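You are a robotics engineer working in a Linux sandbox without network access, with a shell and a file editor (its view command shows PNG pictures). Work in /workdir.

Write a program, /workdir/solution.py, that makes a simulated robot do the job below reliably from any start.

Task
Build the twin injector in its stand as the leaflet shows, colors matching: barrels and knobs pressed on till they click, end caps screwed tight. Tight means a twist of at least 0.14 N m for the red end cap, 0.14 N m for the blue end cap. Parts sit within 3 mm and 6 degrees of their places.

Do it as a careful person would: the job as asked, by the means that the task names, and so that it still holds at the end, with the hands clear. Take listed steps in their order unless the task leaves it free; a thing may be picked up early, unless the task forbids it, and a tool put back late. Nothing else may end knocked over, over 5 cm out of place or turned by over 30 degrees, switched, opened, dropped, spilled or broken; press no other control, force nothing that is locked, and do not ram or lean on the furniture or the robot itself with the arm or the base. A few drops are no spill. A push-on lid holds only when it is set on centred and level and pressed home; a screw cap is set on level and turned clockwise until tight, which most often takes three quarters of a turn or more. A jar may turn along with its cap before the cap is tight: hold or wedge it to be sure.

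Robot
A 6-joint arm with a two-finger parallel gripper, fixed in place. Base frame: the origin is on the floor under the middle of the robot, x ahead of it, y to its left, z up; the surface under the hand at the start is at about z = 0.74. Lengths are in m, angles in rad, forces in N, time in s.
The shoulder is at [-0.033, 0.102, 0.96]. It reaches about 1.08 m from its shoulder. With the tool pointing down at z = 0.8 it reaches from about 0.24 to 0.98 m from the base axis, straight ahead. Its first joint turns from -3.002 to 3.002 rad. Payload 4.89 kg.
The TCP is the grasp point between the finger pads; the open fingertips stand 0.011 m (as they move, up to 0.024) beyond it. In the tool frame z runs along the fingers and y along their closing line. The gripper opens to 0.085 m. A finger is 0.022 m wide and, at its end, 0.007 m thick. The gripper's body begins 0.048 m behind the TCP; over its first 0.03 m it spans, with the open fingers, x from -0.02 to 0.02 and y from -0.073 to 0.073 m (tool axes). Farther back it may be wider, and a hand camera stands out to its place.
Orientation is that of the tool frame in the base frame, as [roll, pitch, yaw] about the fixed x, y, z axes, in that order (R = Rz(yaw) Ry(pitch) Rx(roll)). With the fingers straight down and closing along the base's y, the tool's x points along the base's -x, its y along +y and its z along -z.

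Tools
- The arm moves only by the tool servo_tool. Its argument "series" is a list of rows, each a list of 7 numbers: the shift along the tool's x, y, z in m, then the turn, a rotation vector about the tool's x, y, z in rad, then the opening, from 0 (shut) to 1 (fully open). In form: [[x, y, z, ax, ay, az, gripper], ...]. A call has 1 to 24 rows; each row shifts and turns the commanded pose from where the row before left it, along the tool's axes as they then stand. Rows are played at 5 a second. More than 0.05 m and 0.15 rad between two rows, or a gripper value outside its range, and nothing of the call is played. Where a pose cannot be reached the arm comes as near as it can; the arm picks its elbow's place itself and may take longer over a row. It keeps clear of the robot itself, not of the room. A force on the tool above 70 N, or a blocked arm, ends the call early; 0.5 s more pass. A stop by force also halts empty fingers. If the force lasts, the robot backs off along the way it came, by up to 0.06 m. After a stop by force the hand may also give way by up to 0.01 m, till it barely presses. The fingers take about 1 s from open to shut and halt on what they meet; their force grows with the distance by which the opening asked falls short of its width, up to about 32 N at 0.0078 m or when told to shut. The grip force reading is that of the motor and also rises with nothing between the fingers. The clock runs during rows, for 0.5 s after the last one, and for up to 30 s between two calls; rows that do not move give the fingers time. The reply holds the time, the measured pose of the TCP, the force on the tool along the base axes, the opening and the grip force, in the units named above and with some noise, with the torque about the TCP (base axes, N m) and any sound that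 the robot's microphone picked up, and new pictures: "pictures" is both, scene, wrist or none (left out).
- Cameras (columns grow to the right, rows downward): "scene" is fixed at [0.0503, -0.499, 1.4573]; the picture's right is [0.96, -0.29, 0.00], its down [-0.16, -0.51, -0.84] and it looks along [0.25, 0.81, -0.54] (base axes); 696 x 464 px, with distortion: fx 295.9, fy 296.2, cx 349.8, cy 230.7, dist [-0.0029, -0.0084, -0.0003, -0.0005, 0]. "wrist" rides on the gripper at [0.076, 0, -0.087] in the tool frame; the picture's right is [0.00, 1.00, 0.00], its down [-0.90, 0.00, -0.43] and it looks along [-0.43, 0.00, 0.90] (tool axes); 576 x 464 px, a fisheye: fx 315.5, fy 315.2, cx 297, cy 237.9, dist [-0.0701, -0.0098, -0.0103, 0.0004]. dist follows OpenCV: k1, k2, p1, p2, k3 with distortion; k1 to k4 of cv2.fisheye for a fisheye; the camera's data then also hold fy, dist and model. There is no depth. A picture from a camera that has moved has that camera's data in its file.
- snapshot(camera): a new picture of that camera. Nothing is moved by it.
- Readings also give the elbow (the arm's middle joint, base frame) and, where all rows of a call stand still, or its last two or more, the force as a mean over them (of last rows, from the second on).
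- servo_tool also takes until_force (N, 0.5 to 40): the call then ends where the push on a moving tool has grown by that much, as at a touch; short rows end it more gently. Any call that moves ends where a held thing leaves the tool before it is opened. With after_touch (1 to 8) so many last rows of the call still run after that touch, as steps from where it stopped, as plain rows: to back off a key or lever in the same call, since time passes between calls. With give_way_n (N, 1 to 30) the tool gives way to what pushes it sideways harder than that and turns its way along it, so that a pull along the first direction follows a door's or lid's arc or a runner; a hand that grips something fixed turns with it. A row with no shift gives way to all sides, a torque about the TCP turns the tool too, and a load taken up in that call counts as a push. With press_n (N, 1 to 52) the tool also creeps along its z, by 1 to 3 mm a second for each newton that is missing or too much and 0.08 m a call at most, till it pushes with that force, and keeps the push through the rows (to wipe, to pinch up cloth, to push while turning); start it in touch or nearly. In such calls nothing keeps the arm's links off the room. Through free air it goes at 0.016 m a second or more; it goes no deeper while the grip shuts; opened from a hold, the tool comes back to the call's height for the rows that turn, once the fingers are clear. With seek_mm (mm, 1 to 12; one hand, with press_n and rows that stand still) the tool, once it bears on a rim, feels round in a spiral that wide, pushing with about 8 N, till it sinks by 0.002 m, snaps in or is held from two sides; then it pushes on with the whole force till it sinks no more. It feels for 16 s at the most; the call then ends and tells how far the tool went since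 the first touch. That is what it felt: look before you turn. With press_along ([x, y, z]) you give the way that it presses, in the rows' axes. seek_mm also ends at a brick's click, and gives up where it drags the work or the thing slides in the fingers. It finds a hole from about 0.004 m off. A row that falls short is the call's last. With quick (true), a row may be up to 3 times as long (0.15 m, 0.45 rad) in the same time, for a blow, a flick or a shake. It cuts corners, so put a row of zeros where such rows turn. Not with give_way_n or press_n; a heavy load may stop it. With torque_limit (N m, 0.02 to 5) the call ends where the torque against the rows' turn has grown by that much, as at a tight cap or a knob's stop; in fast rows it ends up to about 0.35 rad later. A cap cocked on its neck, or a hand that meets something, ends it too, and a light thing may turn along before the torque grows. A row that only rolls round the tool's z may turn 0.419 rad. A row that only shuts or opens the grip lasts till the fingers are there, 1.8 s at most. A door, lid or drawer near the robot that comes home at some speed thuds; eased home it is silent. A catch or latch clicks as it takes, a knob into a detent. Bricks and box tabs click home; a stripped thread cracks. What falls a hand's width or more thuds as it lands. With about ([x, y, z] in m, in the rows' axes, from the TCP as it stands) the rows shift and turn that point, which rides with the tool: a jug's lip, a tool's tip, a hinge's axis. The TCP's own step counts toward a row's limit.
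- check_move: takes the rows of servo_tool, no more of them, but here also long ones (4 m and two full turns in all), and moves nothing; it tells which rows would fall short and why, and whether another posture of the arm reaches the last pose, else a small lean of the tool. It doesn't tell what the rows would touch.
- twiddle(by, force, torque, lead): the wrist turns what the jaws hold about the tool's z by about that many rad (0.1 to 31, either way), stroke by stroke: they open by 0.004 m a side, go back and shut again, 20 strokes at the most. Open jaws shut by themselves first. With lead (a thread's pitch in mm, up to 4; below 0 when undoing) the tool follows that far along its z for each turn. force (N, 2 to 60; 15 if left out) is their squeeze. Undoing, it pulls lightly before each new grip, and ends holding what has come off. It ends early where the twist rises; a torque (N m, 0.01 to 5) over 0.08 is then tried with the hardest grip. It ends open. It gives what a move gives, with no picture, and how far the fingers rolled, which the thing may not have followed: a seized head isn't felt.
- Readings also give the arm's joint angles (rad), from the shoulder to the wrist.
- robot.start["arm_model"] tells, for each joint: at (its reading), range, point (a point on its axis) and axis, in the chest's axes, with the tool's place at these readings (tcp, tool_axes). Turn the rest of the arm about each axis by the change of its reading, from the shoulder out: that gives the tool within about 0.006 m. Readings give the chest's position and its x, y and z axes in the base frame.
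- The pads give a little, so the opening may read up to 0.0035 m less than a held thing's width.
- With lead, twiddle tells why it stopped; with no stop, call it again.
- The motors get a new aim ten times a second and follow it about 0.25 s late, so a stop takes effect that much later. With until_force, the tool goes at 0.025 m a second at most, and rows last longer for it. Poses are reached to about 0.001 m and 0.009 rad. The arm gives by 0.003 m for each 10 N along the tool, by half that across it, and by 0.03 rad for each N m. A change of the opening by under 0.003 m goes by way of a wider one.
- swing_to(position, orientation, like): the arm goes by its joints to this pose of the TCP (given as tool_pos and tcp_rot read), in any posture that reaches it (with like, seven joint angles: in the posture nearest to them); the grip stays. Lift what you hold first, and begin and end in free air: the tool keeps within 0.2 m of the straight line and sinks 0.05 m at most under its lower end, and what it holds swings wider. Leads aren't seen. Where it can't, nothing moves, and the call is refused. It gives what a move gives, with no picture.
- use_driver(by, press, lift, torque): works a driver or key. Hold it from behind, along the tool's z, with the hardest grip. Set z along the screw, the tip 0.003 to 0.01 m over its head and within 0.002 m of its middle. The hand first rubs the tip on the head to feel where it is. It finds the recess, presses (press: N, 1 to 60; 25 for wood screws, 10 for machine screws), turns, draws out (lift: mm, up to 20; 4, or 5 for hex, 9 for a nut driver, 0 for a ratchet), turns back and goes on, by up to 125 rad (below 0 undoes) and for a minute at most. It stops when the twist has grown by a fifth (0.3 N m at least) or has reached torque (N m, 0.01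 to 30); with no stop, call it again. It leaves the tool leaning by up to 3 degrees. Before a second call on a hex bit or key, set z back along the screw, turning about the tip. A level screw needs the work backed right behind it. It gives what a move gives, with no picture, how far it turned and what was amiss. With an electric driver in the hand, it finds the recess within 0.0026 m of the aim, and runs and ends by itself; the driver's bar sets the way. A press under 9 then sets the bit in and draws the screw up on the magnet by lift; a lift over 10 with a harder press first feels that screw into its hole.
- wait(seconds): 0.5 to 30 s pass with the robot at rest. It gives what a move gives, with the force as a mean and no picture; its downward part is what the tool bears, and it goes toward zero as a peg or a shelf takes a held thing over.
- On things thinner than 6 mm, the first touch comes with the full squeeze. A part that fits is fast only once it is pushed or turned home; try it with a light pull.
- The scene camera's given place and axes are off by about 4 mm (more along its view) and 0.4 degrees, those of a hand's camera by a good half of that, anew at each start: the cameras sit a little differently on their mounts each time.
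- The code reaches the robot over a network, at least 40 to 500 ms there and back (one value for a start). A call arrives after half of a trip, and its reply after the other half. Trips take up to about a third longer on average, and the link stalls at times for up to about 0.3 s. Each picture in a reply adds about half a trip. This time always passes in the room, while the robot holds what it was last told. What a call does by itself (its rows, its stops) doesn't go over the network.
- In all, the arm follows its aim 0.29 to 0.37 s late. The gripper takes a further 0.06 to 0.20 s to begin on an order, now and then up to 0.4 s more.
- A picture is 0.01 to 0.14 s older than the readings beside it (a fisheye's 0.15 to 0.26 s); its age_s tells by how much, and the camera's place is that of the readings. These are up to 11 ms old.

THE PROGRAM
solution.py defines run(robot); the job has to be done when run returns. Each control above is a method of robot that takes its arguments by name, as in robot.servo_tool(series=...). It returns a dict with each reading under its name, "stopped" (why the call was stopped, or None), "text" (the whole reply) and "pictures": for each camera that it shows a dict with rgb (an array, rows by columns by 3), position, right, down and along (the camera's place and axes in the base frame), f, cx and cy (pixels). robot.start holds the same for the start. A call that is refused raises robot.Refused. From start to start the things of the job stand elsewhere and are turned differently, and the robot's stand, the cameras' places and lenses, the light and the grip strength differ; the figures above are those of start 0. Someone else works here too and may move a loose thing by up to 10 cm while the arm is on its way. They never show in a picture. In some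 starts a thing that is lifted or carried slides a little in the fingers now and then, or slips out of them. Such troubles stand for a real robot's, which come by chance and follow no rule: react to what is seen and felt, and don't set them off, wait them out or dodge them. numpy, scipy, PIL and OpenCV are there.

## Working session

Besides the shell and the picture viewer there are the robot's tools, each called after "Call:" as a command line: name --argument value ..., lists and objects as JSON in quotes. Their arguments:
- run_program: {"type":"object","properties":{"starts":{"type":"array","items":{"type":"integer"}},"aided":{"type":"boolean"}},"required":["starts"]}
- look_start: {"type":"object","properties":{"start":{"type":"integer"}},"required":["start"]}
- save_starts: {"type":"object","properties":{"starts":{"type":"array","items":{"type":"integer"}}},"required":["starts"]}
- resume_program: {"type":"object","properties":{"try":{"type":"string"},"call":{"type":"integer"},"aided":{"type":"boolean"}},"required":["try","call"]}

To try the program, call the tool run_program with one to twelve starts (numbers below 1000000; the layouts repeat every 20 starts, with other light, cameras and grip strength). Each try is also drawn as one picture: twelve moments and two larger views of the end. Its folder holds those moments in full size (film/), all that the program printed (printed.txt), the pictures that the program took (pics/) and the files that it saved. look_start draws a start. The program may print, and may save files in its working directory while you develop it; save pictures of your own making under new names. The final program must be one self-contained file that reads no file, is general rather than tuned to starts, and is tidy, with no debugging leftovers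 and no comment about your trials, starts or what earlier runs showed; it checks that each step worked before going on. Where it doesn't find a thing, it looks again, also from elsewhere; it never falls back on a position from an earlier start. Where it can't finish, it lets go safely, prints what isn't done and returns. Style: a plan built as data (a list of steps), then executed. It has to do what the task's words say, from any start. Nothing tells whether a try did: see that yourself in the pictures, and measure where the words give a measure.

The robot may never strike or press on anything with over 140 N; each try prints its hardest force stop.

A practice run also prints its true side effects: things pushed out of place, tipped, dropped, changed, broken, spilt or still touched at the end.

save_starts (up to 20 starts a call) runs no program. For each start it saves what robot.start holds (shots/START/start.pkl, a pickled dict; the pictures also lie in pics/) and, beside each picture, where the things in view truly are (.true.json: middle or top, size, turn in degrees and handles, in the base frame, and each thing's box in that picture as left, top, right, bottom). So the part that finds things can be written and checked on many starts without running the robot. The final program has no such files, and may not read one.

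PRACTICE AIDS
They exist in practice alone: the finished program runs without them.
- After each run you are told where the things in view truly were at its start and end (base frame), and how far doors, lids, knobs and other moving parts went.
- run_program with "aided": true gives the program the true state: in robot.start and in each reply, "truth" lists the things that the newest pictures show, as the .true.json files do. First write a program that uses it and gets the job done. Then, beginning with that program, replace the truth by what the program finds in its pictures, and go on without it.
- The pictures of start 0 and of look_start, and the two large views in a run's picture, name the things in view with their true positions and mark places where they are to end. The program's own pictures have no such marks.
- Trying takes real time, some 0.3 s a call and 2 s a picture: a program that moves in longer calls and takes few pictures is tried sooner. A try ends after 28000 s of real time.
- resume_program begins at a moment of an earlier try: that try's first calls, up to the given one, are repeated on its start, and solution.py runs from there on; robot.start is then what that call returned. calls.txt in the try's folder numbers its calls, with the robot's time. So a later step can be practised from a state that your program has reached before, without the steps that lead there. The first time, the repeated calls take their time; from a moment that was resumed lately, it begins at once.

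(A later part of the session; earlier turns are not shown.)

```bash
cd /workdir; cat src/40_search.py src/50_arm.py src/60_plan.py
```

```text
# ---------------------------------------------------------------- finding things

CELL, LAYER, LAYERS = 4 * MM, 8 * MM, 20


@dataclass(eq=False)
class Thing:
    kind: Kind
    pose: np.ndarray

    @property
    def shape(self):
        return self.kind.shape

    @property
    def middle(self):
        return apply(self.pose, self.shape.middle)

    @property
    def skin(self):
        return apply(self.pose, self.shape.skin)


def resting(shape, up):
    """The pose at which a shape lies on z = 0 with that axis up and its middle over the origin."""
    T = pose(R=raising(up))
    return shifted(T, -np.r_[apply(T, shape.middle)[:2], shape.lowest(T)])


@lru_cache(maxsize=None)
def template(kind, rest):
    """A resting pose, and the spots round it where each color should (weight over 0) or should not show."""
    T = resting(kind.shape, kind.rests[rest][0])
    corners = apply(T, kind.shape.corners)
    size = np.ptp(corners, axis=0).max()
    rim, step = 10 * MM + size / 20, max(CELL, size / 45)
    ticks = [np.arange(lo - rim, hi + rim, step) for lo, hi in zip(corners.min(0)[:2], corners.max(0)[:2])]
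    heights = np.arange(0.5, min(LAYERS, corners[:, 2].max() / LAYER + 0.8)) * LAYER
    spots = np.stack(np.meshgrid(*ticks, heights), -1).reshape(-1, 3)
    local = apply(inv(T), spots)
    near = kind.shape.distance(local) < 1.5 * rim
    spots, local = spots[near], local[near]
    rays = [-Z @ T[:3, :3]] + [-tipped(28, rot(a * Z)[:, 0]) @ T[:3, :3] for a in np.arange(6) * np.pi / 3]
    seen = np.stack([kind.shape.cast(local - ray, np.tile(ray, (len(local), 1)))[1] for ray in rays], 1)
    seen[seen == ELSE] = WOOD
    shares = {color: (seen == color).mean(1) for color in range(CHROME)}
    colors = [c for c in shares if (shares[c] > 0.5).sum() > 2 and (c != WOOD or not shares[PINE].any())]
    random, cues = np.random.default_rng(0), []
    for color in colors:
        for sign, chosen in ((1, shares[color] >= 0.7 * shares[color].max()), (-1, shares[color] < 0.1)):
            picks = random.permutation(np.flatnonzero(chosen))[:40]
            cues += [(*spots[i], color, sign / len(picks) / len(colors)) for i in picks]
    cues = np.array(cues)
    main = max((c for c in colors if c != WOOD), key=lambda c: shares[c].sum())
    strong = spots[shares[main] >= 0.8 * shares[main].max()]
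    anchor = strong[np.linalg.norm(strong - strong.mean(0), axis=1).argmin()]
    cues[:, :2] -= anchor[:2]
    return shifted(T, -anchor * [1, 1, 0]), cues, main, int(anchor[2] / LAYER)


class Volume:
    """How well the views agree on each color, cell by cell over the bench."""

    def __init__(self, views, centre, radius):
        ticks = np.arange(-radius, radius, CELL)
        self.grid = np.stack(np.meshgrid(centre[0] + ticks, centre[1] + ticks, [BENCH]), -1)[:, :, 0].astype(np.float32)
        self.bare = self.agreed(views, self.grid)[..., WOOD] > 0.6
        labels, _ = ndimage.label(ndimage.binary_opening(self.bare, iterations=3))
        self.bench = np.zeros(self.bare.shape, np.uint8)
        if labels.any():
            largest = labels == np.bincount(labels[labels > 0]).argmax()
            cv2.fillConvexPoly(self.bench, cv2.convexHull(np.argwhere(largest)[:, ::-1].astype(np.int32)), 1)
        wide = ndimage.binary_dilation(self.bench, iterations=12)
        self.odds = np.zeros((CHROME, LAYERS + 3) + self.bare.shape, np.uint8)
        for layer in range(LAYERS):
            self.odds[:, layer, wide] = 255 * self.agreed(views, self.grid[wide] + (layer + 0.5) * LAYER * Z).T

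    @staticmethod
    def agreed(views, points):
        total, weights = np.zeros(points.shape[:-1] + (CHROME,), np.float32), np.full(points.shape[:-1], 0.3)
        for view in views:
            distance = np.linalg.norm(points - view.eye, axis=-1)
            near = distance < 0.75
            if near.any():
                uv = view.project(points[near])
                weight = sample(view.clear, uv, cv2.INTER_NEAREST) / distance[near] ** 2
                total[near] += view.odds_at(uv)[:, :CHROME] * weight[:, None]
                weights[near] += weight
        return total / weights[..., None]

    def covered(self, things, margin):
        """The cells under the things."""
        mask = np.zeros(self.bare.shape, np.uint8)
        for thing in things:
            corners = (apply(thing.pose, thing.shape.corners) - self.grid[0, 0])[:, :2] / CELL
            cv2.fillConvexPoly(mask, cv2.convexHull(np.round(corners).astype(np.int32)), 1)
        return ndimage.distance_transform_edt(mask == 0) * CELL <= margin if things else mask > 0

    def proposals(self, kind, rest, cells, floor, most):
        """The best scores and poses for a thing that rests so many layers over these cells."""
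        T, cues, main, layer = template(kind, rest)
        stride = 1 + int(np.ptp(cues[:, :2]) / 0.12)
        rows, columns = np.nonzero((cells & (self.odds[main, layer + floor] > 90))[::stride, ::stride])
        rows, columns = rows * stride, columns * stride
        plain = kind.round and abs(kind.rests[rest][0][2]) == 1
        yaws = np.zeros(1) if plain else np.radians(np.arange(0, 360, 8))
        scores = np.zeros((len(rows), len(yaws)))
        for k, yaw in enumerate(yaws):
            dx, dy = np.round(cues[:, :3] @ rot(yaw * Z)[:2].T / CELL).astype(int).T
            start = np.ravel_multi_index((cues[:, 3].astype(int), (cues[:, 2] / LAYER).astype(int) + floor, 0, 0),
                                         self.odds.shape)
            index = (start + dy * self.bare.shape[1] + dx) + (rows * self.bare.shape[1] + columns)[:, None]
            scores[:, k] = self.odds.take(index, mode="clip") @ cues[:, 4].astype(np.float32) / 255
        found = []
        while len(found) < most and scores.max(initial=0) > 0.15:
            i, k = np.unravel_index(scores.argmax(), scores.shape)
            place = self.grid[rows[i], columns[i]] + floor * LAYER * Z
            found.append((scores[i, k], pose(place, rot(yaws[k] * Z)) @ T))
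            scores[np.ix_(np.hypot(rows - rows[i], columns - columns[i]) < 5 * stride,
                          np.abs(wrap(yaws - yaws[k])) < 1.0)] = 0
        return found


ON_BENCH = np.array([6 * MM, 6 * MM, 0.2 * MM, 0.001, 0.001, 0.1])
ANYHOW = np.array([4 * MM, 4 * MM, 3 * MM, 0.06, 0.06, 0.06])


def views_of(shape, T, views, most=5):
    """The nearest views that show some of the shape."""
    corners = apply(T, shape.corners)
    showing = [view for view in views if view.sees(corners).mean() > 0.3]
    return sorted(showing, key=lambda view: np.linalg.norm(view.eye - corners.mean(0)))[:most]


def blockers(things, T):
    return [(t.shape, t.pose) for t in things if np.linalg.norm(t.middle - T[:3, 3]) < 0.3]


def locate(kind, T, views, things):
    """A fit near T: as it would lie on the bench, unless the views show it leaning or raised."""
    views, others = views_of(kind.shape, T, views), blockers(things, T)
    flat = fit(kind.shape, T, views, ON_BENCH, others)
    if len(views) < 2:
        return flat
    free = fit(kind.shape, flat.pose, views, ANYHOW, others)
    height, skin = kind.shape.lowest(free.pose) - BENCH, apply(free.pose, kind.shape.skin)
    borne = height > -3 * MM and min([height] + [t.shape.gap(t.pose, skin) for t in things]) < 3 * MM
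    return free if borne and free.support > flat.support + 0.08 else flat


def overlaps(shape, T, things):
    core = apply(T, 0.2 * shape.middle + 0.8 * shape.skin[::1 + len(shape.skin) // 300])
    return any((t.shape.distance(apply(inv(t.pose), core)) < 0).mean() > 0.2 for t in things)


def search(kind, wanted, volume, views, known):
    """Up to so many things of a kind that the views show besides the known ones."""
    cells = (volume.bench > 0) & ~volume.covered([t for t in known if t.kind.name == "leaflet"], 0)
    raised = volume.covered([t for t in known if t.kind.name == "board"], 0)
    guesses = [(score + (0.2 if lifts == 0 else 0), T) for rest, (_, lifts) in enumerate(kind.rests)
               for floor, where in ((0, cells), (3, raised)) for score, T in volume.proposals(kind, rest, where, floor, 8)]
    guesses.sort(key=lambda guess: -guess[0])
    found = []
    for _ in range(wanted + 4):
        guesses = [guess for guess in guesses if not overlaps(kind.shape, guess[1], known + found)]
        if len(found) == wanted or not guesses:
            break
        middles = np.array([apply(T, kind.shape.middle) for _, T in guesses])
        rivals = [i for i, (score, _) in enumerate(guesses)
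                  if score > guesses[0][0] - 0.25 and np.linalg.norm(middles[i] - middles[0]) < 0.07][:6]
        fits = [(guesses[i][0], locate(kind, guesses[i][1], views, known + found)) for i in rivals]
        for f in fits: note(kind, *f)
        _, best = max(fits, key=lambda f: f[0] + f[1].support)
        if best.support > 0.35 and not overlaps(kind.shape, best.pose, known + found):
            found.append(Thing(kind, best.pose))
        guesses = [guess for i, guess in enumerate(guesses) if i not in rivals]
    return found


# ---------------------------------------------------------------- the arm

OPEN = 0.085
GIVE = 0.3 * MM


class Trouble(Exception):
    """Something went otherwise than planned."""


class Chain:
    """The arm's joints: which poses they reach, and where the links then are."""

    def __init__(self, start):
        model = start["arm_model"]
        chest = pose(start["chest position"], np.transpose(start["chest axes"]))
        moving = [i for i, (lo, hi) in enumerate(model["range"]) if hi > lo]
        self.zero, self.range = np.array(model["at"])[moving], np.array(model["range"])[moving]
        self.points = apply(chest, model["point"])[moving]
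        self.axes = unit(np.array(model["axis"])[moving]) @ chest[:3, :3].T
        self.tool = chest @ pose(model["tcp"], Rotation.from_matrix(np.transpose(model["tool_axes"])).as_matrix())
        self.range += [0.12, -0.12]
        self.range[2, 0] = 0.22
        self.twists = np.array([pose(np.cross(p, a), np.cross(np.eye(3), a)) for p, a in zip(self.points, self.axes)])
        self.twists[:, 3, 3] = 0
        p, a = self.points, self.axes
        elbow, wrist = p[2] + a[1] * ((p[1] - p[2]) @ a[1]), p[4] + a[4] * ((self.tool[:3, 3] - p[4]) @ a[4])
        rods = [(1, p[1], elbow, 0.065), (1, elbow, p[2], 0.07), (2, p[2], p[3], 0.05),
                (3, p[3], p[4], 0.058), (4, p[4], wrist, 0.058)]
        self.balls = np.array([[link, radius, *centre, 1] for link, start, end, radius in rods
                               for centre in span(start, end, np.linalg.norm(end - start) / 0.025)])

    def bearing(self, point):
        return heading(point - self.points[0])

    def radius(self, point):
        return np.linalg.norm((point - self.points[0])[..., :2], axis=-1)

    def frames(self, q):
        """How each link has moved since the start, for rows of joint angles."""
        angles = (q - self.zero)[..., None, None]
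        frames = np.eye(4) + np.sin(angles) * self.twists + (1 - np.cos(angles)) * (self.twists @ self.twists)
        for link in range(1, 6):
            frames[..., link, :, :] = frames[..., link - 1, :, :] @ frames[..., link, :, :]
        return frames

    def forward(self, q):
        return self.frames(q)[:, -1] @ self.tool

    def links(self, q):
        """The centres and radii of balls that hold the arm's links."""
        return (self.frames(q)[self.balls[:, 0].astype(int), :3] @ self.balls[:, 2:, None])[..., 0], self.balls[:, 1]

    def solve(self, targets):
        """Joint angles for poses, in the posture that the arm starts in, and whether they reach them."""
        targets = np.array(targets)
        q = np.tile(self.zero, (len(targets), 1))
        swing = self.bearing(targets[:, :3, 3]) - self.bearing(self.tool[:3, 3])
        q[:, 0] += swing
        q[:, 5] += swing - heading(targets[:, :3, 1]) + heading(self.tool[:3, 1])
        for _ in range(20):
            frames = self.frames(q)
            T = frames[:, -1] @ self.tool
            error = np.hstack([targets[:, :3, 3] - T[:, :3, 3], rotvec(targets[:, :3, :3] @ T[:, :3, :3].swapaxes(1, 2))])
            if np.abs(error).max() < 1e-5:
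                break
            axes = (frames[..., :3, :3] @ self.axes[..., None])[..., 0]
            points = (frames[..., :3, :3] @ self.points[..., None])[..., 0] + frames[..., :3, 3]
            J = np.concatenate([np.cross(axes, T[:, None, :3, 3] - points), axes], 2)
            step = np.linalg.solve(J @ J.swapaxes(1, 2) + 1e-5 * np.eye(6), J @ error[..., None])[..., 0]
            q += step / np.maximum(1, np.abs(step).max(1, keepdims=True) / 0.4)
            q[:, 2] = np.maximum(q[:, 2], 0.15)
        q[:, 5] = wrap(q[:, 5])
        return q, (np.abs(error).max(1) < 3e-4) & ((q > self.range[:, 0]) & (q < self.range[:, 1])).all(1)


class Arm:
    """The robot's moves. self.aim is the pose that it is told to keep."""

    def __init__(self, robot):
        self.robot, self.reply = robot, robot.start
        self.aim, self.opening, self.sounds = self.pose, OPEN, []

    @property
    def pose(self):
        return tool_pose(self.reply)

    @property
    def force(self):
        return np.array(self.reply.get("mean force", self.reply["force"]))

    def play(self, rows, **options):
        """Plays rows; tells whether a touch or twist that was asked for ended them."""
        series = [[*map(float, row), float(self.opening / OPEN)] for row in rows]
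        self.reply = self.robot.servo_tool(series=series, **options)
        if "heard" in self.reply:
            self.sounds.append(str(self.reply["heard"]))
        stopped = self.reply["stopped"]
        short = [f"{key}: {value}" for key, value in self.reply.items() if key.startswith("out of reach")]
        if short or stopped and "asked" not in stopped:
            self.aim = self.pose
            raise Trouble(stopped or short[0])
        return bool(stopped)

    def follow(self, poses, still=0, pictures="none", **options):
        steps = [inv(a) @ b for a, b in zip([self.aim] + poses, poses)]
        rows = [np.r_[step[:3, 3], rotvec(step[:3, :3])] for step in steps] + [np.zeros(6)] * still
        for first in range(0, len(rows), 24):
            if self.play(rows[first:first + 24], pictures=pictures if first + 24 >= len(rows) else "none", **options):
                return True
        self.aim = poses[-1] if poses else self.aim
        if still >= 2 and np.linalg.norm(self.force) < 5 and not options:
            shift, turn = self.pose[:3, 3] - self.aim[:3, 3], rotvec(self.pose[:3, :3] @ self.aim[:3, :3].T)
            self.aim = pose(self.aim[:3, 3] + shift - shift.clip(-0.7 * MM, 0.7 * MM),
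                            rot(turn - turn.clip(-0.006, 0.006)) @ self.aim[:3, :3])
        return False

    def move(self, T, step=0.04, **options):
        return self.follow(between(self.aim, T, step), **options)

    def rise(self, by, **options):
        return self.move(shifted(self.aim, by * Z), **options)

    def lower(self, by, force):
        """Goes down gently; tells whether a touch ended it."""
        drop = self.aim[2, 3] - self.pose[2, 3]
        touched = self.rise(-by, step=4 * MM, until_force=force)
        if touched:
            self.aim = shifted(self.aim, (self.pose[2, 3] + drop - self.aim[2, 3]) * Z)
        return touched

    def centre(self, T, point=np.zeros(3)):
        """Goes to T, and nudges sideways till a point of the tool is where it should be."""
        self.move(T, still=2)
        for attempt in range(5):
            miss = (apply(T, point) - apply(self.pose, point)) * [1, 1, 0]
            if np.linalg.norm(miss) < (0.45 + 0.06 * attempt) * MM:
                break
            self.move(pose(self.aim[:3, 3] + 0.7 * miss, T[:3, :3]))

    def press(self, force, rows=8, roll=0.0, **options):
        """Pushes straight down, rolling about the tool's z by so much in each row."""
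        along = [float(c) for c in -self.aim[2, :3]]
        self.aim = self.aim @ pose(R=rot(rows * roll * Z))
        stopped = self.play([[0, 0, 0, 0, 0, roll]] * rows, press_n=float(force), press_along=along, **options)
        depth = self.pose[2, 3] - GIVE * max(0.0, self.reply["force"][2])
        self.aim = self.pose if stopped else shifted(self.aim, (depth - self.aim[2, 3]) * Z)
        return stopped

    def ease(self):
        """Backs off till the tool no longer pushes."""
        for _ in range(3):
            if self.force[2] > 1.5:
                self.rise(GIVE * self.force[2])

    def grip(self, opening, **options):
        self.opening = min(opening, OPEN)
        self.play([np.zeros(6)] * 2, **options)


# ---------------------------------------------------------------- choosing holds and ways

MOST_LEAN = np.radians(53)
LEAST_GAP = 1.5 * MM


@dataclass(eq=False)
class Hold:
    """A way to hold a part: the tool's pose in the part's frame."""
    grip: Grip
    tool: np.ndarray
    cost: float


@dataclass
class Stance:
    """The hand at a part: the part's pose, the fingers' opening, and how far the hand rises to be clear of it."""
    part: np.ndarray
    opening: float
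    rise: float
    cost: float


@dataclass
class Transfer:
    thing: Thing
    hold: Hold
    source: Stance
    target: Stance
    cost: float


@lru_cache(maxsize=None)
def holds(kind):
    found = []
    for rank, grip in enumerate(kind.grips):
        depths = sorted({grip.depth, min(grip.depth, 8), 4, 1})
        for yaw, pitch, depth in itertools.product((0,) if kind.round else (0, np.pi),
                                                   np.radians(np.arange(-180, 180, 7.5)), depths):
            R = rot((grip.across - 1) * np.pi / 2 * X) @ hand_axes(yaw, pitch)
            tool = pose(np.array(grip.point) * MM + R[:, 2] * (depth * MM - fingertip(grip.width * MM)), R)
            cost = 0.2 * rank + 0.8 * (1 - depth / grip.depth) + 2.5 * min(abs(pitch), 0.4) + 0.1 * (pitch < 0)
            found.append(Hold(grip, tool, cost))
    return sorted(found, key=lambda hold: hold.cost)


def spun(T, count):
    """The same place, turned in even steps about the part's own axis."""
    return [T @ pose(R=rot(2 * np.pi * i / count * Z)) for i in range(count)]


def spins(thing):
    """The poses that a thing may be taken to have; a round one lying has its y level in the first."""
    if not thing.kind.round:
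        return [thing.pose]
    level = heading(thing.pose[2, :2]) if slant(thing.pose) % np.pi > 0.1 else 0.0
    return spun(thing.pose @ pose(R=rot(level * Z)), 36)


class Space:
    """What the arm must keep clear of."""

    def __init__(self, chain, things):
        clouds = [thing.skin for thing in things]
        for thing in things:
            if thing.kind.name == "leaflet":
                behind = pose(thing.pose[:3, 3], rot(heading(thing.pose[:3, 0]) * Z)) @ pose(0.22 * Y)
                clouds.append(apply(behind, WALL.skin))
        self.chain, self.trees = chain, [cKDTree(cloud) for cloud in clouds]

    def gaps(self, T, q, opening, load=None):
        """How near the arm, the hand and what it holds come to each thing."""
        centres, radii = self.chain.links(q)
        bodies = [(hand(opening), T)] + ([(load.shape, T @ load.pose)] if load else [])
        gaps = [FAR]
        for tree in self.trees:
            gaps.append(min(FAR, (tree.query(centres, distance_upper_bound=0.07 + FAR)[0] - radii).min()))
            for shape, where in bodies:
                corners = apply(where, shape.corners)
                if outside(*np.maximum(tree.mins - corners.max(0), corners.min(0) - tree.maxes)) < FAR:
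                    gaps[-1] = min(gaps[-1], shape.gap(where, tree.data))
        return np.array(gaps)

    def stance(self, shape, hold, parts, top=0.0, most_lean=MOST_LEAN):
        """The best of the part's poses to hold it at, if any will do. top: a height to rise clear of."""
        width = hold.grip.width * MM
        parts = np.array(parts)
        tools = parts @ hold.tool
        lean = np.arccos(np.clip(-tools[:, 2, 2], -1, 1))
        low = (tools[:, 2, :3] @ hand(width).corners.T).min(1) + tools[:, 2, 3]
        good = (lean < most_lean) & (low > BENCH + LEAST_GAP)
        if not good.any() or hand(width + 8 * MM).gap(hold.tool, shape.skin) < 2 * MM:
            return None
        parts, tools, lean, low = parts[good], tools[good], lean[good], low[good]
        rises = np.array([max(45 * MM, shape.highest(part) + 28 * MM - z, top + 22 * MM - min(z, shape.lowest(part)))
                          for part, z in zip(parts, low)])
        q, reached = self.chain.solve([*tools, *(shifted(T, rise * Z) for T, rise in zip(tools, rises))])
        q, reached = q.reshape(2, -1, 6), reached.reshape(2, -1).all(0)
        costs = 0.5 * lean + 2 * lean ** 4 + 0.06 * np.abs(q[0, :, 5]) + 1.5 * soft(q[:, :, 2].min(0), 0.45, 0.2)
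        best = None
        for i in sorted(np.flatnonzero(reached), key=lambda i: costs[i]):
            for spare, extra in ((16 * MM, 0.0), (8 * MM, 0.3)):
                if best and costs[i] + extra >= best.cost:
                    break
                gaps = np.minimum(self.gaps(tools[i], q[0, i], width + spare),
                                  self.gaps(shifted(tools[i], rises[i] * Z), q[1, i], width + spare))
                cost = costs[i] + extra + (soft(gaps, 25 * MM, 0) ** 2 + 2 * soft(gaps, 6 * MM, 0)).sum()
                if gaps.min() > LEAST_GAP and not (best and best.cost <= cost):
                    best = Stance(parts[i], width + spare, rises[i], cost)
                if gaps.min() > 12 * MM:
                    break
        return best

    def transfer(self, thing, targets, top=0.0, most_lean=MOST_LEAN):
        """The best way to take a thing and set it at one of the targets, if there is one."""
        best, least, sources = None, np.inf, spins(thing)
        for hold in holds(thing.kind):
            if best and hold.cost + least > best.cost:
                break
            if (np.array(targets)[:, 2, :3] @ hold.tool[:3, 2]).min() > -np.cos(most_lean):
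                continue
            source = self.stance(thing.shape, hold, sources)
            target = source and self.stance(thing.shape, hold, targets, top, most_lean)
            if target:
                cost, least = hold.cost + source.cost + target.cost, min(least, 0.7 * (source.cost + target.cost))
                if not best or cost < best.cost:
                    best = Transfer(thing, hold, source, target, cost)
        return best

    def lifted(self, T, height, opening, load):
        """T raised till all of the hand and its load are that high, and drawn in till the arm reaches it."""
        low = min([hand(opening).lowest(T)] + ([load.shape.lowest(T @ load.pose)] if load else []))
        inward = -rot(self.chain.bearing(T[:3, 3]) * Z)[:, 0]
        options = [shifted(T, max(0.0, height - low) * Z + d * inward) for d in np.arange(0, 0.4, 0.015)]
        reached = self.chain.solve(options)[1]
        return options[reached.argmax()]

    def route(self, start, goal, opening, load):
        """Three legs of poses: up, across by the joints, and down, no higher than they need to be."""
        best, best_margin = None, -np.inf
        near = np.linalg.norm(goal[:2, 3] - start[:2, 3]) < 0.08
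        ends = [self.gaps(T, self.chain.solve([T])[0][0], opening, load) for T in (start, goal)]
        for height in [0.0] * int(near) + [0.185, 0.225, 0.265, 0.305, 0.345, 0.385]:
            a, b = (self.lifted(T, BENCH + height, opening, load) for T in (start, goal))
            q = self.chain.solve([a, b])[0]
            dense = self.chain.forward(np.linspace(*q, 41))
            rate = max(np.linalg.norm(np.diff(dense[:, :3, 3], axis=0), axis=1).max() / 0.042,
                       np.linalg.norm(rotvec(dense[1:, :3, :3] @ dense[:-1, :3, :3].swapaxes(1, 2)), axis=1).max() / 0.135)
            across = list(self.chain.forward(span(*q, 40 * rate))[1:-1]) + [b]
            legs = [between(start, a, 0.04), across, between(b, goal, 0.04)]
            margin = np.inf
            for leg, allowed in zip(legs, (ends[0], np.minimum(*ends) if height == 0 else FAR, ends[1])):
                for T, angles in zip(leg, self.chain.solve(leg)[0]):
                    margin = min(margin, (self.gaps(T, angles, opening, load) - np.minimum(0.7 * allowed, 30 * MM)).min())
            if margin > best_margin:
                best, best_margin = legs, margin
            if margin >= 0:
                break
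        if best_margin < -15 * MM:
            raise Trouble("there is no clear way for the arm")
        return best
```

```bash
cd /workdir; cat src/70_scene.py src/80_job.py
```

```text
# ---------------------------------------------------------------- knowing the bench

SURVEY = ([(0.48, 1.06, -0.15, bearing) for bearing in (-45, -15, 15, 45, 70)]
          + [(0.68, 1.08, 0.2, bearing) for bearing in (58, 32, 6, -20, -45)])
ROUND_ABOUT = [(-1.2, 0.15, 0.34), (0.0, -0.45, 0.30), (1.2, 0.15, 0.34)]
SEEN = 0.3


class Scene:
    """The things on the bench, the part in the hand (load, with its pose in the tool frame) and the looks at them."""

    def __init__(self, robot):
        self.arm, self.chain, self.optics = Arm(robot), Chain(robot.start), Optics()
        self.things, self.load, self.room = [], None, np.zeros((0, 3))
        self.wanted = [kind for kind in KINDS.values() for _ in range(kind.count)]

    def named(self, name):
        return [thing for thing in self.things if thing.kind.name == name]

    def besides(self, thing):
        return [other for other in self.things if other is not thing]

    def space(self, without=None):
        return Space(self.chain, self.besides(without))

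    def lose(self, thing):
        self.things = self.besides(thing)
        self.wanted.append(thing.kind)

    def travel(self, T, opening=None, **options):
        """Takes the hand to T by a clear way; the fingers take the opening once they are up."""
        opening = self.arm.opening if opening is None else opening
        width = self.load.width if self.load else max(opening, self.arm.opening)
        up, across, down = self.space().route(self.arm.aim, T, round(width, 3), self.load)
        self.arm.follow(up)
        self.arm.opening = opening
        self.arm.follow(across + [across[-1]] + down, **options)

    def look(self, T=None, opening=None):
        """A view from T, or from where the hand is."""
        if T is None:
            self.arm.follow([], still=2, pictures="wrist")
        else:
            self.travel(T, opening, still=2, pictures="wrist")
        return View(self.arm.reply, self.optics)

    def tour(self, poses):
        """Readings with a picture from those of the poses that the hand can get to, or from above them."""
        replies = []
        for T in poses:
            space, width = self.space(), round(self.load.width if self.load else OPEN, 3)
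            options = [space.lifted(T, BENCH + height, width, self.load) for height in (0.19, 0.24, 0.29, 0.34)]
            clear = [T for T, q in zip(options, self.chain.solve(options)[0])
                     if space.gaps(T, q, width, self.load).min() > 25 * MM]
            if clear:
                self.travel(clear[0], None if self.load else OPEN, still=2, pictures="wrist")
                replies.append(self.arm.reply)
        return replies

    def over_bench(self):
        base = self.chain.points[0] * [1, 1, 0]
        poses = [pose(base + rot(np.radians(bearing) * Z) @ [radius, 0, z], hand_axes(np.radians(bearing), lean))
                 for radius, z, lean, bearing in SURVEY]
        return self.tour(poses)

    def round_about(self, point):
        view, poses = View(self.arm.robot.start, self.optics), []
        camera = inv(view.tool) @ view.given
        for yaw, lean, distance in ROUND_ABOUT:
            R = hand_axes(self.chain.bearing(point) + yaw, lean)
            poses.append(pose(point - R @ apply(camera, distance * Z), R))
        return self.tour(poses)

    def views(self, replies):
        return [View(reply, self.optics).past(self.load) for reply in replies]

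    def survey(self):
        """Looks over the whole bench, measures the camera's mount, and finds the things."""
        replies = self.over_bench()
        self.optics.learn_color(replies)
        views = self.views(replies)
        volume = Volume(views, (0.55, 0.05), 0.85)
        self.discover(volume, views, ("leaflet", "stand"))
        inland = ndimage.distance_transform_edt(volume.bench) * CELL > 0.09
        self.room = volume.grid[::5, ::5][(inland & ndimage.binary_erosion(volume.bare, iterations=12))[::5, ::5]]
        if not self.named("stand"):
            raise Trouble("the stand is not in sight")
        middle = self.named("stand")[0].middle
        views += self.views(self.round_about(middle))
        self.optics.mount = calibrate(views, middle)[:6]
        for view in views:
            view.mount(self.optics.mount)
        self.check(self.things, views)
        self.discover(volume, views)

    def check(self, things, views):
        """Corrects the places of those things that the views show well, and gives up those that are gone."""
        for thing in things:
            if any(view.sees(thing.skin).mean() > 0.7 and np.linalg.norm(view.eye - thing.middle) < 0.6 for view in views):
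                result = locate(thing.kind, thing.pose, views, self.besides(thing))
                note("check", thing.kind.name, result, thing.pose)
                if result.support > SEEN:
                    thing.pose = result.pose
                elif result.count > 30:
                    self.lose(thing)

    def discover(self, volume, views, names=tuple(KINDS)):
        for name in names:
            kinds = [kind for kind in self.wanted if kind.name == name]
            for thing in search(kinds[0], len(kinds), volume, views, self.things) if kinds else []:
                self.things.append(thing)
                self.wanted.remove(thing.kind)
                note("found", name, thing.pose)

    def seek(self, near=None):
        """Looks for what is missing: round a place first, if one is given, then over the whole bench."""
        missing = len(self.wanted)
        if near is not None:
            views = self.views(self.round_about(near))
            self.check([t for t in self.things if np.linalg.norm(t.middle - near) < 0.25], views)
            self.discover(Volume(views, near, 0.3), views)
        if near is None or len(self.wanted) >= missing:
            views = self.views(self.over_bench())
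            self.check(self.things, views)
            self.discover(Volume(views, (0.55, 0.05), 0.85), views)

    def free_spots(self, thing, count=3):
        """Places on the bench with room all round, near the thing and easy to reach."""
        obstacles = cKDTree(np.concatenate([other.skin[:, :2] for other in self.besides(thing)]))
        room = obstacles.query(self.room[:, :2])[0]
        costs = (0.5 * np.linalg.norm(self.room - thing.middle, axis=1) + 8 * np.maximum(0.15 - room, 0)
                 + 40 * (self.chain.radius(self.room) - 0.6) ** 2)
        costs[room < 0.085] = np.inf
        spots = []
        while len(spots) < count and np.isfinite(costs).any():
            spots.append(self.room[costs.argmin()].astype(float))
            costs[np.linalg.norm(self.room - spots[-1], axis=1) < 0.12] = np.inf
        return spots


# ---------------------------------------------------------------- the job

@dataclass(frozen=True)
class Step:
    """A part and its place in mm: x along the stand, and the heights of its underside when seated and at the entry.

    lean: how far the tool may lean as it sets the part in (degrees). finish: what makes the part fast.
    """
    part: str
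    x: float
    seat: float
    entry: float
    lean: float
    finish: str = ""

    def __str__(self):
        return self.part + (f" on the {'red' if self.x < 0 else 'blue'} side" if self.part in ("plunger", "knob") else "")


PLAN = [
    Step("block", 0, 20, 36, 50),
    Step("red barrel", -PITCH, 54, 68, 16, "click"),
    Step("blue barrel", PITCH, 54, 68, 16, "click"),
    Step("plunger", -PITCH, 74, 173, 24),
    Step("plunger", PITCH, 74, 173, 24),
    Step("red cap", -PITCH, 161, 229, 16, "screw"),
    Step("blue cap", PITCH, 161, 229, 16, "screw"),
    Step("yoke", 0, 209, 229, 31),
    Step("knob", -PITCH, 221, 229, 31, "click"),
    Step("knob", PITCH, 221, 229, 31, "click")]

THREAD = 4.5 * MM
TIGHT = 0.14
ROLL_RANGE = 2.75
IN_HAND = np.array([3 * MM, 0.3 * MM, 3 * MM, 0.002, 0.04, 0.002])
ON_ITS_FEET = np.array([4 * MM, 4 * MM, 0.05 * MM, 0.0005, 0.0005, 0.05])


@dataclass
class Load:
    """The held part, with its pose in the tool frame."""
    kind: Kind
    hold: Hold
    pose: np.ndarray

    @property
    def shape(self):
        return self.kind.shape

    @property
    def width(self):
        return self.hold.grip.width * MM

    @property
    def pinch(self):
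        return np.array(self.hold.grip.point) * MM


class Job(Scene):

    # ------------------------------------------------------------ what stands where

    def stand(self):
        """The stand, with all that is built on it so far."""
        if not self.named("stand"):
            self.seek()
        if not self.named("stand"):
            raise Trouble("the stand is not in sight")
        return self.named("stand")[0]

    def seat(self, step):
        return self.stand().pose @ pose(np.array([step.x, 0, step.seat]) * MM)

    def measure_stand(self, view):
        stand = self.stand()
        result = fit(stand.shape, stand.pose, [view], ON_ITS_FEET, blockers(self.besides(stand), stand.pose))
        note("stand", result, stand.pose)
        if result.support < SEEN:
            self.lose(stand)
            self.seek(stand.middle)
        else:
            stand.pose = result.pose
        return result.support >= SEEN and stand.shape.apart(stand.pose, result.pose) < 3 * MM

    # ------------------------------------------------------------ choosing what to do with a part

    def into_stand(self, thing, step):
        turns = 36 if thing.kind.round else 2 if thing.shape is YOKE else 1
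        top = self.stand().pose[2, 3] + step.entry * MM
        return self.space(thing).transfer(thing, spun(self.seat(step), turns), top, np.radians(step.lean))

    def onto_bench(self, thing):
        """A way to set a thing down where there is room, nearer to upright if it can be."""
        rests = thing.kind.rests
        now = max(rests, key=lambda rest: rest[0] @ thing.pose[2, :3])[1]
        space, spots = self.space(thing), self.free_spots(thing)
        for lifts in sorted({max(now - 1, 0), now}):
            places = [pose(spot, rot(yaw * Z)) @ resting(thing.shape, up) for spot in spots
                      for up, rank in rests if rank == lifts and steady(thing.shape, up)
                      for yaw in np.radians(np.arange(0, 360, 20))]
            transfer = places and space.transfer(thing, places)
            if transfer:
                return transfer
        return None

    def choose(self, step):
        """The next move for a step, and whether it takes the part into the stand."""
        if not self.named(step.part):
            self.seek()
        for final in (True, False):
            transfers = [self.into_stand(t, step) if final else self.onto_bench(t) for t in self.named(step.part)]
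            if any(transfers):
                return min(filter(None, transfers), key=lambda transfer: transfer.cost), final
        raise Trouble(f"the {step.part} is not in {'reach' if self.named(step.part) else 'sight'}")

    # ------------------------------------------------------------ taking a part

    def still_there(self, transfer, view):
        """Checks the thing and its neighbours in a view; tells whether the transfer still holds."""
        thing, before, count = transfer.thing, transfer.thing.pose, len(self.things)
        self.check([t for t in self.besides(thing) if t.shape.gap(t.pose, thing.skin) < FAR or
                    np.linalg.norm(t.middle - thing.middle) < 0.17], [view])
        result = fit(thing.shape, before, [view], ON_BENCH, blockers(self.besides(thing), before))
        note("target", thing.kind.name, result, before)
        if result.support < SEEN:
            self.lose(thing)
        if len(self.things) < count:
            self.seek(thing.middle)
            return False
        thing.pose = result.pose
        transfer.source.part = result.pose @ inv(before) @ transfer.source.part
        return thing.shape.apart(before, result.pose) < 5 * MM or thing.kind.round and np.linalg.norm(
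            apply(before, thing.shape.middle) - thing.middle) < 4 * MM

    def take(self, transfer):
        """Picks the thing up; tells whether it was where the transfer has it."""
        arm, thing, hold, source = self.arm, transfer.thing, transfer.hold, transfer.source
        over = shifted(source.part @ hold.tool, source.rise * Z)
        high = self.space().lifted(over, BENCH + 0.185, OPEN, None)
        for T in ([high] if high[2, 3] > over[2, 3] + 0.04 else []) + [over]:
            if not self.still_there(transfer, self.look(T, source.opening)):
                return False
        grasp = source.part @ hold.tool
        arm.move(shifted(grasp, source.rise * Z))
        if arm.lower(source.rise - 2 * MM, 6):
            raise Trouble(f"the fingers met something on their way to the {thing.kind.name}")
        arm.centre(grasp, apply(inv(hold.tool), np.array(hold.grip.point) * MM))
        arm.grip(0)
        if abs(arm.reply["width"] - hold.grip.width * MM) > 4 * MM:
            arm.grip(source.opening)
            raise Trouble(f"the fingers did not close on the {thing.kind.name}")
        self.things = self.besides(thing)
        self.load = Load(thing.kind, hold, inv(hold.tool))
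        slip = apply(inv(arm.pose) @ source.part, self.load.pinch) - apply(self.load.pose, self.load.pinch)
        self.load.pose = turned(shifted(self.load.pose, slip * [1, 0, 1]),
                                rotvec(arm.pose[:3, :3].T @ grasp[:3, :3]) * Y, apply(self.load.pose, self.load.pinch))
        arm.rise(source.rise, step=0.015, still=2, pictures="wrist")
        self.check_load(View(arm.reply, self.optics))
        return True

    def holding(self):
        return abs(self.arm.reply["width"] - self.load.width) < 4 * MM

    def check_load(self, view):
        """Follows a part that has slid or turned in the fingers."""
        load, tool = self.load, view.tool
        if not self.holding():
            raise Trouble(f"the {load.kind.name} is no longer in the fingers")

        def fit_from(drop, pitch):
            T = tool @ load.pose
            T = shifted(turned(T, pitch * tool[:3, 1], apply(T, load.pinch)), -drop * Z)
            return fit(load.shape, T, [view], IN_HAND, reaches=(8, 4, 3), pivot=load.pinch, axes=tool[:3, :3])

        result = fit_from(0, 0)
        if result.support < 0.5:
            others = [fit_from(drop * MM, pitch) for drop in (-5, 0, 5, 10, 16) for pitch in (-0.3, -0.15, 0, 0.15, 0.3)]
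            best = max(others, key=lambda other: other.support)
            result = best if best.support > result.support + 0.1 else result
        seen = inv(tool) @ result.pose
        note("load", load.kind.name, Fit(seen, result.support, result.count), load.pose)
        if result.support > SEEN and load.shape.apart(seen, load.pose) > 1.8 * MM:
            load.pose = seen

    # ------------------------------------------------------------ letting go of it

    def release(self, stance):
        self.arm.ease()
        self.arm.grip(stance.opening)
        self.load = None
        self.arm.rise(stance.rise, step=0.02, still=2, pictures="wrist")
        return View(self.arm.reply, self.optics)

    def set_down(self, stance):
        """Sets the held part on the bench."""
        load = self.load
        self.check_load(self.look(shifted(stance.part @ inv(load.pose), stance.rise * Z)))
        self.arm.move(shifted(stance.part @ inv(load.pose), 20 * MM * Z), step=0.02, still=2)
        self.arm.lower(30 * MM, 3)
        self.arm.follow([], still=2)
        self.things.append(Thing(load.kind, self.arm.pose @ load.pose))
        self.check(self.things[-1:], [self.release(stance)])

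    def put_back(self):
        """Gets rid of the held part where there is room."""
        load = self.load
        thing = Thing(load.kind, self.arm.pose @ load.pose)
        hold = Hold(load.hold.grip, inv(load.pose), 0.0)
        space, spots = self.space(), self.free_spots(thing)
        for up, _ in sorted(load.kind.rests, key=lambda rest: (not steady(load.shape, rest[0]), rest[1])):
            places = [T for spot in spots for T in (pose(spot, rot(yaw * Z)) @ resting(load.shape, up)
                                                    for yaw in np.radians(np.arange(0, 360, 20)))]
            stance = places and space.stance(load.shape, hold, places)
            if stance:
                return self.set_down(stance)
        raise Trouble(f"there is no room to set the {load.kind.name} down")

    # ------------------------------------------------------------ building it in

    def short_of(self, seat):
        """How far the held part still stands above a seat."""
        return (self.arm.pose @ self.load.pose)[2, 3] - seat[2, 3]

    def sink(self, seat, slack):
        """Lowers the held part till it is within slack of its seat or goes no farther."""
        for _ in range(6):
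            before = self.short_of(seat)
            if before > slack + 3 * MM:
                self.arm.lower(before - slack, 4)
            self.arm.press(5)
            if before - self.short_of(seat) < 0.7 * MM or self.short_of(seat) < 0.7 * MM:
                break
            self.arm.ease()
        note("sink", self.short_of(seat) * 1e3)
        return self.short_of(seat) < slack + 2 * MM

    def insert(self, step, transfer):
        """Brings the held part to its place and sets it in; returns the stance at which it is held there."""
        arm, load, stance = self.arm, self.load, transfer.target
        spin = inv(self.seat(step)) @ stance.part
        slack = {"screw": THREAD, "click": (step.entry - step.seat - 6) * MM}.get(step.finish, 0.0)
        entry = (step.entry - step.seat + 3) * MM
        for aside in [(0, 0), (0, 0), (1.5, 0), (-1.5, 0), (0, 1.5), (0, -1.5)]:
            for _ in range(3):
                view = self.look(shifted(self.seat(step) @ spin @ inv(load.pose), (entry + 22 * MM) * Z))
                self.check_load(view)
                if self.measure_stand(view.past(load)):
                    break
            seat = self.seat(step) @ spin
            stance = self.space().stance(load.shape, Hold(load.hold.grip, inv(load.pose), 0.0), [seat],
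                                         seat[2, 3] + entry, np.radians(step.lean + 20))
            if not stance:
                raise Trouble(f"the {step.part} cannot be set in as it is held")
            goal = shifted(seat @ inv(load.pose), np.r_[aside, 0] * MM)
            arm.centre(shifted(goal, entry * Z), load.pose[:3, 3])
            arm.sounds.clear()
            if self.sink(seat, slack):
                return stance
            arm.move(shifted(arm.aim, (entry + 22 * MM - self.short_of(seat)) * Z), step=0.01)
        raise Trouble(f"the {step.part} does not go in")

    def click(self, step):
        """Presses the held part on, harder and harder, till it clicks."""
        for force in (10, 15, 19, 22, 26, 31, 37):
            if self.arm.sounds:
                return
            self.arm.press(force)
        if not self.arm.sounds:
            raise Trouble(f"the {step.part} did not click")

    def screw(self, step, stance):
        """Turns the cap down stroke by stroke, then twists it tight while a push keeps the barrel from turning."""
        arm, grip = self.arm, KINDS[step.part].grips[0]
        centre = self.seat(step)[:3, 3] + (grip.point[2] - grip.depth + 1.5) * MM * Z + fingertip(grip.width * MM) * Z
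        opening = grip.width * MM + 9 * MM
        rolls = np.arange(-ROLL_RANGE, ROLL_RANGE + 0.01, 0.25)
        poses = [pose(centre, hand_axes(self.chain.bearing(centre) - roll)) for roll in rolls]
        q, reached = self.chain.solve(poses)
        space = self.space()
        free, count = ndimage.label([ok and space.gaps(T, angles, opening).min() > 2 * MM
                                     for T, angles, ok in zip(poses, q, reached)])
        arc = np.flatnonzero(free == np.bincount(free, free > 0).argmax())
        if not count or len(arc) < 6:
            raise Trouble(f"there is no room to turn the {step.part}")
        first, last = q[arc[[0, -1]], 5]

        def room():
            return last - arm.reply["joint angles"][-1]

        def regrip():
            arm.ease()
            arm.grip(opening)
            back = room() - (last - first)
            strokes = int(abs(back) / 0.4) + 1
            arm.follow([arm.aim @ pose(R=rot(back * i / strokes * Z)) for i in range(1, strokes + 1)])
            arm.centre(poses[arc[0]])
            arm.grip(0)

        if np.linalg.norm((arm.pose[:3, 3] - centre)[:2]) > 1.3 * MM or slant(arm.pose) < np.pi - 0.025:
            regrip()
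        turn = 0.0
        while turn < 45:
            if not 0.9 < room() < last - first + 0.1:
                regrip()
            before = room()
            rows = int(min(before, 4.8) / 0.2)
            stopped = arm.press(4, rows, 0.2, torque_limit=0.10)
            turn += before - room()
            note("turn", turn, stopped)
            if stopped:
                if room() < 0.9:
                    regrip()
                for force in (13, 16, 20):
                    arm.press(force)
                    twists = []
                    for _ in range(4):
                        arm.press(force, 4, 0.05)
                        twists.append(arm.reply["moment"][2])
                    note("twists", force, twists)
                    if np.mean(twists[1:]) > TIGHT + 0.04:
                        return
                    if np.mean(twists[1:]) < 0.1:
                        break
                    if room() < 0.9:
                        regrip()
        raise Trouble(f"the {step.part} does not get tight")

    def build_in(self, step, transfer):
        stance, kind = self.insert(step, transfer), self.load.kind
        if step.finish == "click":
            self.click(step)
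        elif step.finish == "screw":
            self.screw(step, stance)
            stance.opening = min(stance.opening, self.load.width + 9 * MM)
        view, stand = self.release(stance), self.stand()
        place = np.array([step.x, 0, step.seat]) * MM
        whole = Shape(*stand.shape.solids, *(solid.moved(place) for solid in kind.shape.solids))
        result = fit(kind.shape, self.seat(step), [view], np.array([1, 1, 1, 2, 2, 5]) * MM,
                     [(stand.shape, stand.pose)], reaches=(5, 3))
        note("built", step.part, result, self.seat(step))
        stand.kind = Kind("stand", whole, stand.kind.rests)
        self.measure_stand(view)

    def recover(self):
        """Frees the hand and lifts it clear."""
        arm = self.arm
        arm.follow([], still=3)
        if self.load and not self.holding():
            kind, where, self.load = self.load.kind, apply(arm.pose @ self.load.pose, self.load.shape.middle), None
            self.wanted.append(kind)
            self.rise_clear()
            self.seek(np.r_[where[:2], BENCH])
        else:
            where = arm.pose[:3, 3]
            self.rise_clear()
            if self.load:
                self.put_back()
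            else:
                views = self.views(self.round_about(np.r_[where[:2], BENCH]))
                self.check([t for t in self.things if np.linalg.norm((t.middle - where)[:2]) < 0.25], views)
                self.discover(Volume(views, where, 0.3), views)

    def rise_clear(self):
        """Goes straight up till the hand and its load are above what is near."""
        width = round(self.arm.reply["width"], 3)
        near = [t.shape.highest(t.pose) for t in self.things if np.linalg.norm((t.middle - self.arm.pose[:3, 3])[:2]) < 0.12]
        top = self.space().lifted(self.arm.aim, max(near + [BENCH + 0.05]) + 0.025, width, self.load)
        self.arm.move(top, step=0.015)

    def do(self, step):
        """Carries out a step, trying again where something goes wrong; tells whether it is done."""
        for _ in range(6):
            try:
                transfer, final = self.choose(step)
                note("transfer", step.part, final, transfer)
                if not self.take(transfer):
                    continue
                if final:
                    self.build_in(step, transfer)
                    return True
                self.set_down(transfer.target)
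            except Trouble as trouble:
                print(f"{step}: {trouble}")
                self.recover()
        return False


def steady(shape, up):
    """The block is not left balanced on its nozzle."""
    return shape is not BLOCK or (up[2] < 1 and abs(up[1]) in (0, 1))


def run(robot):
    job, left = Job(robot), list(PLAN)
    try:
        job.survey()
        while left and job.do(left[0]):
            left.pop(0)
    except (Trouble, robot.Refused) as trouble:
        print(f"Giving up: {trouble}")
    job.rise_clear()
    print("Not done: " + ", ".join(map(str, left)) if left else "The injector is built.")
```

```bash
cd /workdir; cat devtail.py mk.py nt.sh lg.py sp.py rv.py dev.py
```

```text
# ---- development only
import pickle, time, traceback, json
np.set_printoptions(precision=1, suppress=True, linewidth=200)
_LOG, _OUT = [], []
_MOST = globals().get('_MOST', 520)
def _say(*a):
    _OUT.append(f"[{len(_LOG)}] " + " ".join(str(x) for x in a))
def _p(T): return f"{T[:3,3]*1e3} t{np.degrees(slant(T)):.1f} y{np.degrees(heading(T[:3,0])):.1f}"
def _d(A, B):
    D = inv(B) @ A
    return f"d{(A[:3,3]-B[:3,3])*1e3} r{rotvec(A[:3,:3]@B[:3,:3].T)*1e3}"
def note(tag, *a):
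    if isinstance(tag, Kind): return _say("  cand", tag.name, f"{a[0]:.2f} s{a[1].support:.2f} n{a[1].count}", _p(a[1].pose))
    if tag in ("check", "target", "load", "built"): return _say(tag, a[0], f"s{a[1].support:.2f} n{a[1].count}", _d(a[1].pose, a[2]))
    if tag == "stand": return _say(tag, f"s{a[0].support:.2f} n{a[0].count}", _d(a[0].pose, a[1]), _p(a[0].pose))
    if tag == "found": return _say(tag, a[0], _p(a[1]))
    if tag == "transfer":
        t = a[2]
        return _say("== transfer", a[0], "final" if a[1] else "BENCH", t.hold.grip.point, f"h{t.hold.cost:.1f} c{t.cost:.1f}", "from", _p(t.source.part @ t.hold.tool), "to", _p(t.target.part @ t.hold.tool), round(t.source.opening*1e3), round(t.target.opening*1e3))
    _say(tag, *[np.round(x, 2) if isinstance(x, (float, list)) else x for x in a])
def _slim(r):
    r = dict(r); r.pop("text", None)
    if r.get("pictures"):
        r["pictures"] = {k: {**p, "rgb": cv2.imencode(".png", p["rgb"])[1].tobytes()} for k, p in r["pictures"].items() if k == "wrist"}
    return r
class _Spy:
    def __init__(s, robot): s.robot, s.start, s.Refused = robot, robot.start, robot.Refused
    def servo_tool(s, **kw):
        if len(_LOG) > _MOST: raise RuntimeError("call budget")
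        r = s.robot.servo_tool(**kw); _LOG.append((kw, _slim(r)))
        o = {k: v for k, v in kw.items() if k not in ("series", "pictures", "press_along")}
        if o or r["stopped"] or "heard" in r or any(k.startswith("out of") for k in r):
            _say("     call", len(kw["series"]), o, np.array(r["tool_pos"])*1e3, "F", np.array(r["force"]), "Mz", r["moment"][2], "w", r["width"], (r["stopped"] or "")[:60], r.get("heard", ""), [v for k, v in r.items() if k.startswith("out of")] or "")
        return r
_run, _print = run, print
def print(*a): _say("PRINT", *a); _print(len(_LOG), str(a[0])[:70])
def run(robot):
    t = time.process_time()
    try: _run(_Spy(robot))
    except Exception:
        _say(traceback.format_exc()); _print(traceback.format_exc()[-200:])
    finally:
        _print("calls", len(_LOG), "cpu", round(time.process_time() - t), "grip", max([r["grip_force"] for _, r in _LOG] + [0]))
        pickle.dump((_slim(robot.start), _LOG), open("log.pkl", "wb")); open("notes.txt", "w").write("\n".join(_OUT))
import glob,sys,re
src=''.join(open(f).read() for f in sorted(glob.glob('/workdir/src/[0-9]*.py')))
if len(sys.argv)>1 and sys.argv[1]=='final':
    src=''.join(l for l in src.splitlines(True) if 'note(' not in l)
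else:
    if len(sys.argv)>1: src+='\n\n'+open(sys.argv[1]).read()
    src+=open('/workdir/devtail.py').read()
compile(src,'solution.py','exec'); open('/workdir/solution.py','w').write(src); print(len(src.splitlines()),'lines')
#!/bin/bash
# nt.sh run from to : notes between call numbers
awk -v a=$2 -v b=$3 '{n=substr($1,2)+0} n>=a && n<=b' runs/$1/notes.txt | grep -v "  cand" | grep -v "^\[[0-9]*\] check" | sed -e "s/stopped in row \([0-9]*\): the force on the tool changed.*/STOP\1/; s/'until_force'/u/; s/'press_n'/p/; s/'torque_limit'/tq/; s/      call//" | cut -c1-${4:-150}
import pickle,sys,numpy as np,cv2
np.set_printoptions(precision=1,suppress=True,linewidth=220)
def getlog(run):
    st,L=pickle.load(open(f'/workdir/runs/{run}/log.pkl','rb'))
    return st,L
def full(r):
    r=dict(r)
    if r.get('pictures'):
        r['pictures']={k:{**p,'rgb':cv2.imdecode(np.frombuffer(p['rgb'],np.uint8),-1)} for k,p in r['pictures'].items()}
    return r
if __name__=='__main__':
    st,L=getlog(sys.argv[1])
    for i in range(int(sys.argv[2]),int(sys.argv[3])+1):
        kw,r=L[i-1]
        o={k:v for k,v in kw.items() if k not in('series','pictures','press_along')}
        print(i,len(kw['series']),o or '',np.array(r['tool_pos'])*1e3,'F',np.array(r['force']),'mF',r.get('mean force',''),'M',r['moment'],'w',r['width'],'g',r['grip_force'],(r['stopped'] or '')[:50],r.get('heard',''),'PIC' if r.get('pictures') else '',f"t{r['time_s']}")
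from lg import *
from PIL import Image,ImageDraw
# sp.py run:call[:x0,y0,x1,y1] ...
ims=[];cache={}
for a in sys.argv[1:]:
    p=a.split(':'); run=p[0] if '_' in p[0] else None
    if run not in cache: cache[run]=getlog(run)
    for c in p[1].split(','):
        im=Image.fromarray(full(cache[run][1][int(c)-1][1])['pictures']['wrist']['rgb'])
        if len(p)>2:
            b=tuple(map(int,p[2].split(','))); im=im.crop(b); s=420/im.width; im=im.resize((420,int(im.height*s)),Image.BICUBIC)
        ImageDraw.Draw(im).text((2,2),run[4:]+':'+c,fill=(0,255,0)); ims.append(im)
W=1728;x=y=h=0;pos=[]
for im in ims:
    if x+im.width>W: x=0;y+=h;h=0
    pos.append((x,y));x+=im.width;h=max(h,im.height)
O=Image.new('RGB',(W if y else x,y+h))
for im,p in zip(ims,pos): O.paste(im,p)
O.save('v/a.png')
# helpers: views from a logged run
from dev import *
import dev,lg,re
dev.note=lambda *a:None
def optics_of(run,L):
    f=f'runs/{run}/opt.pkl'
    try: return Optics(*pickle.load(open(f,'rb')))
    except Exception: pass
    A=[lg.full(r) for _,r in L[:28] if r.get('pictures')][:13]
    o=Optics(); o.learn_color(A[:10]); vs=[View(r,o) for r in A]
    st=[t for r in A for t in r.get('truth',[]) if t['name']=='injector stand']
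    mid=np.array(st[0]['centre']) if st else np.array(A[-2]['tool_pos'])
    o.mount=calibrate(vs,mid)[:6]; pickle.dump((o.mount,o.wood),open(f,'wb')); return o
class Run:
    def __init__(s,run): s.run=run; s.st,s.L=lg.getlog(run); s.o=optics_of(run,s.L)
    def reply(s,i): return lg.full(s.L[i-1][1])
    def view(s,i): return View(s.reply(i),s.o)
    def truth(s,i,name): return [t for t in s.L[i-1][1].get('truth',[]) if name in t['name']]
    def pics(s,a,b): return [i for i in range(a,min(b,len(s.L))+1) if s.L[i-1][1].get('pictures')]
import glob,pickle,numpy as np,time,sys
from PIL import Image,ImageDraw
from data import survey
np.set_printoptions(precision=2,suppress=True,linewidth=200)
for _f in sorted(glob.glob('/workdir/src/[0-9]*.py')): exec(compile(open(_f).read(),_f,'exec'),globals())
def overlay(view,items,centre=None,half=70,scale=3,label='',mask=False):
    if centre is None: centre=view.project(apply(items[0][1],items[0][0].middle))
    x0,y0=int(centre[0]-half),int(centre[1]-half)
    rgb=view.rgb.copy()
    if mask: rgb[(view.clear-cv2.erode(view.clear,np.ones((3,3),np.uint8)))>0]=(0,255,255)
    im=Image.fromarray(rgb).crop((x0,y0,x0+2*half,y0+2*half)).resize((int(2*half*scale),)*2,Image.BICUBIC);d=ImageDraw.Draw(im)
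    for sh,T in items:
        t=Trace(sh,T,view,2,())
        for k,u in enumerate(t.uv):
            ok=(t.merit[k]*(np.abs(t.exact[k])<1)).max()>0.15
            x,y=(u[0]-x0+.5)*scale-.5,(u[1]-y0+.5)*scale-.5
            d.rectangle([x-.5,y-.5,x+.5,y+.5],fill=(0,255,0) if ok else (255,0,255))
    d.text((2,2),label,fill=(255,255,255))
    return im
def stack(ims,out='v/a.png',W=1700):
    x=y=h=0;pos=[]
    for im in ims:
        if x+im.width>W: x=0;y+=h;h=0
        pos.append((x,y));x+=im.width+2;h=max(h,im.height+2)
    O=Image.new('RGB',(W,y+h))
    for im,p in zip(ims,pos): O.paste(im,p)
    O.save(out)
NAMES={'injector stand':STAND,'blending block':BLOCK,'plunger':PLUNGER,'gold yoke':YOKE,'red barrel':BARRELS['red'],'blue barrel':BARRELS['blue'],'red end cap':CAPS['red'],'blue end cap':CAPS['blue'],'push-on knob':KNOB}
def tpose(x):
    return pose([x['centre'][0],x['centre'][1],x['foot_top_z'][0]],rot(np.radians(x['yaw'])*Z))
def load(s):
    A,B,T,S=survey(s); o=Optics(); o.learn_color(A); c=pickle.load(open('cal.pkl','rb'))[s]; o.mount=c[:6]
    return [View(r,o) for r in A+B],T,c
```

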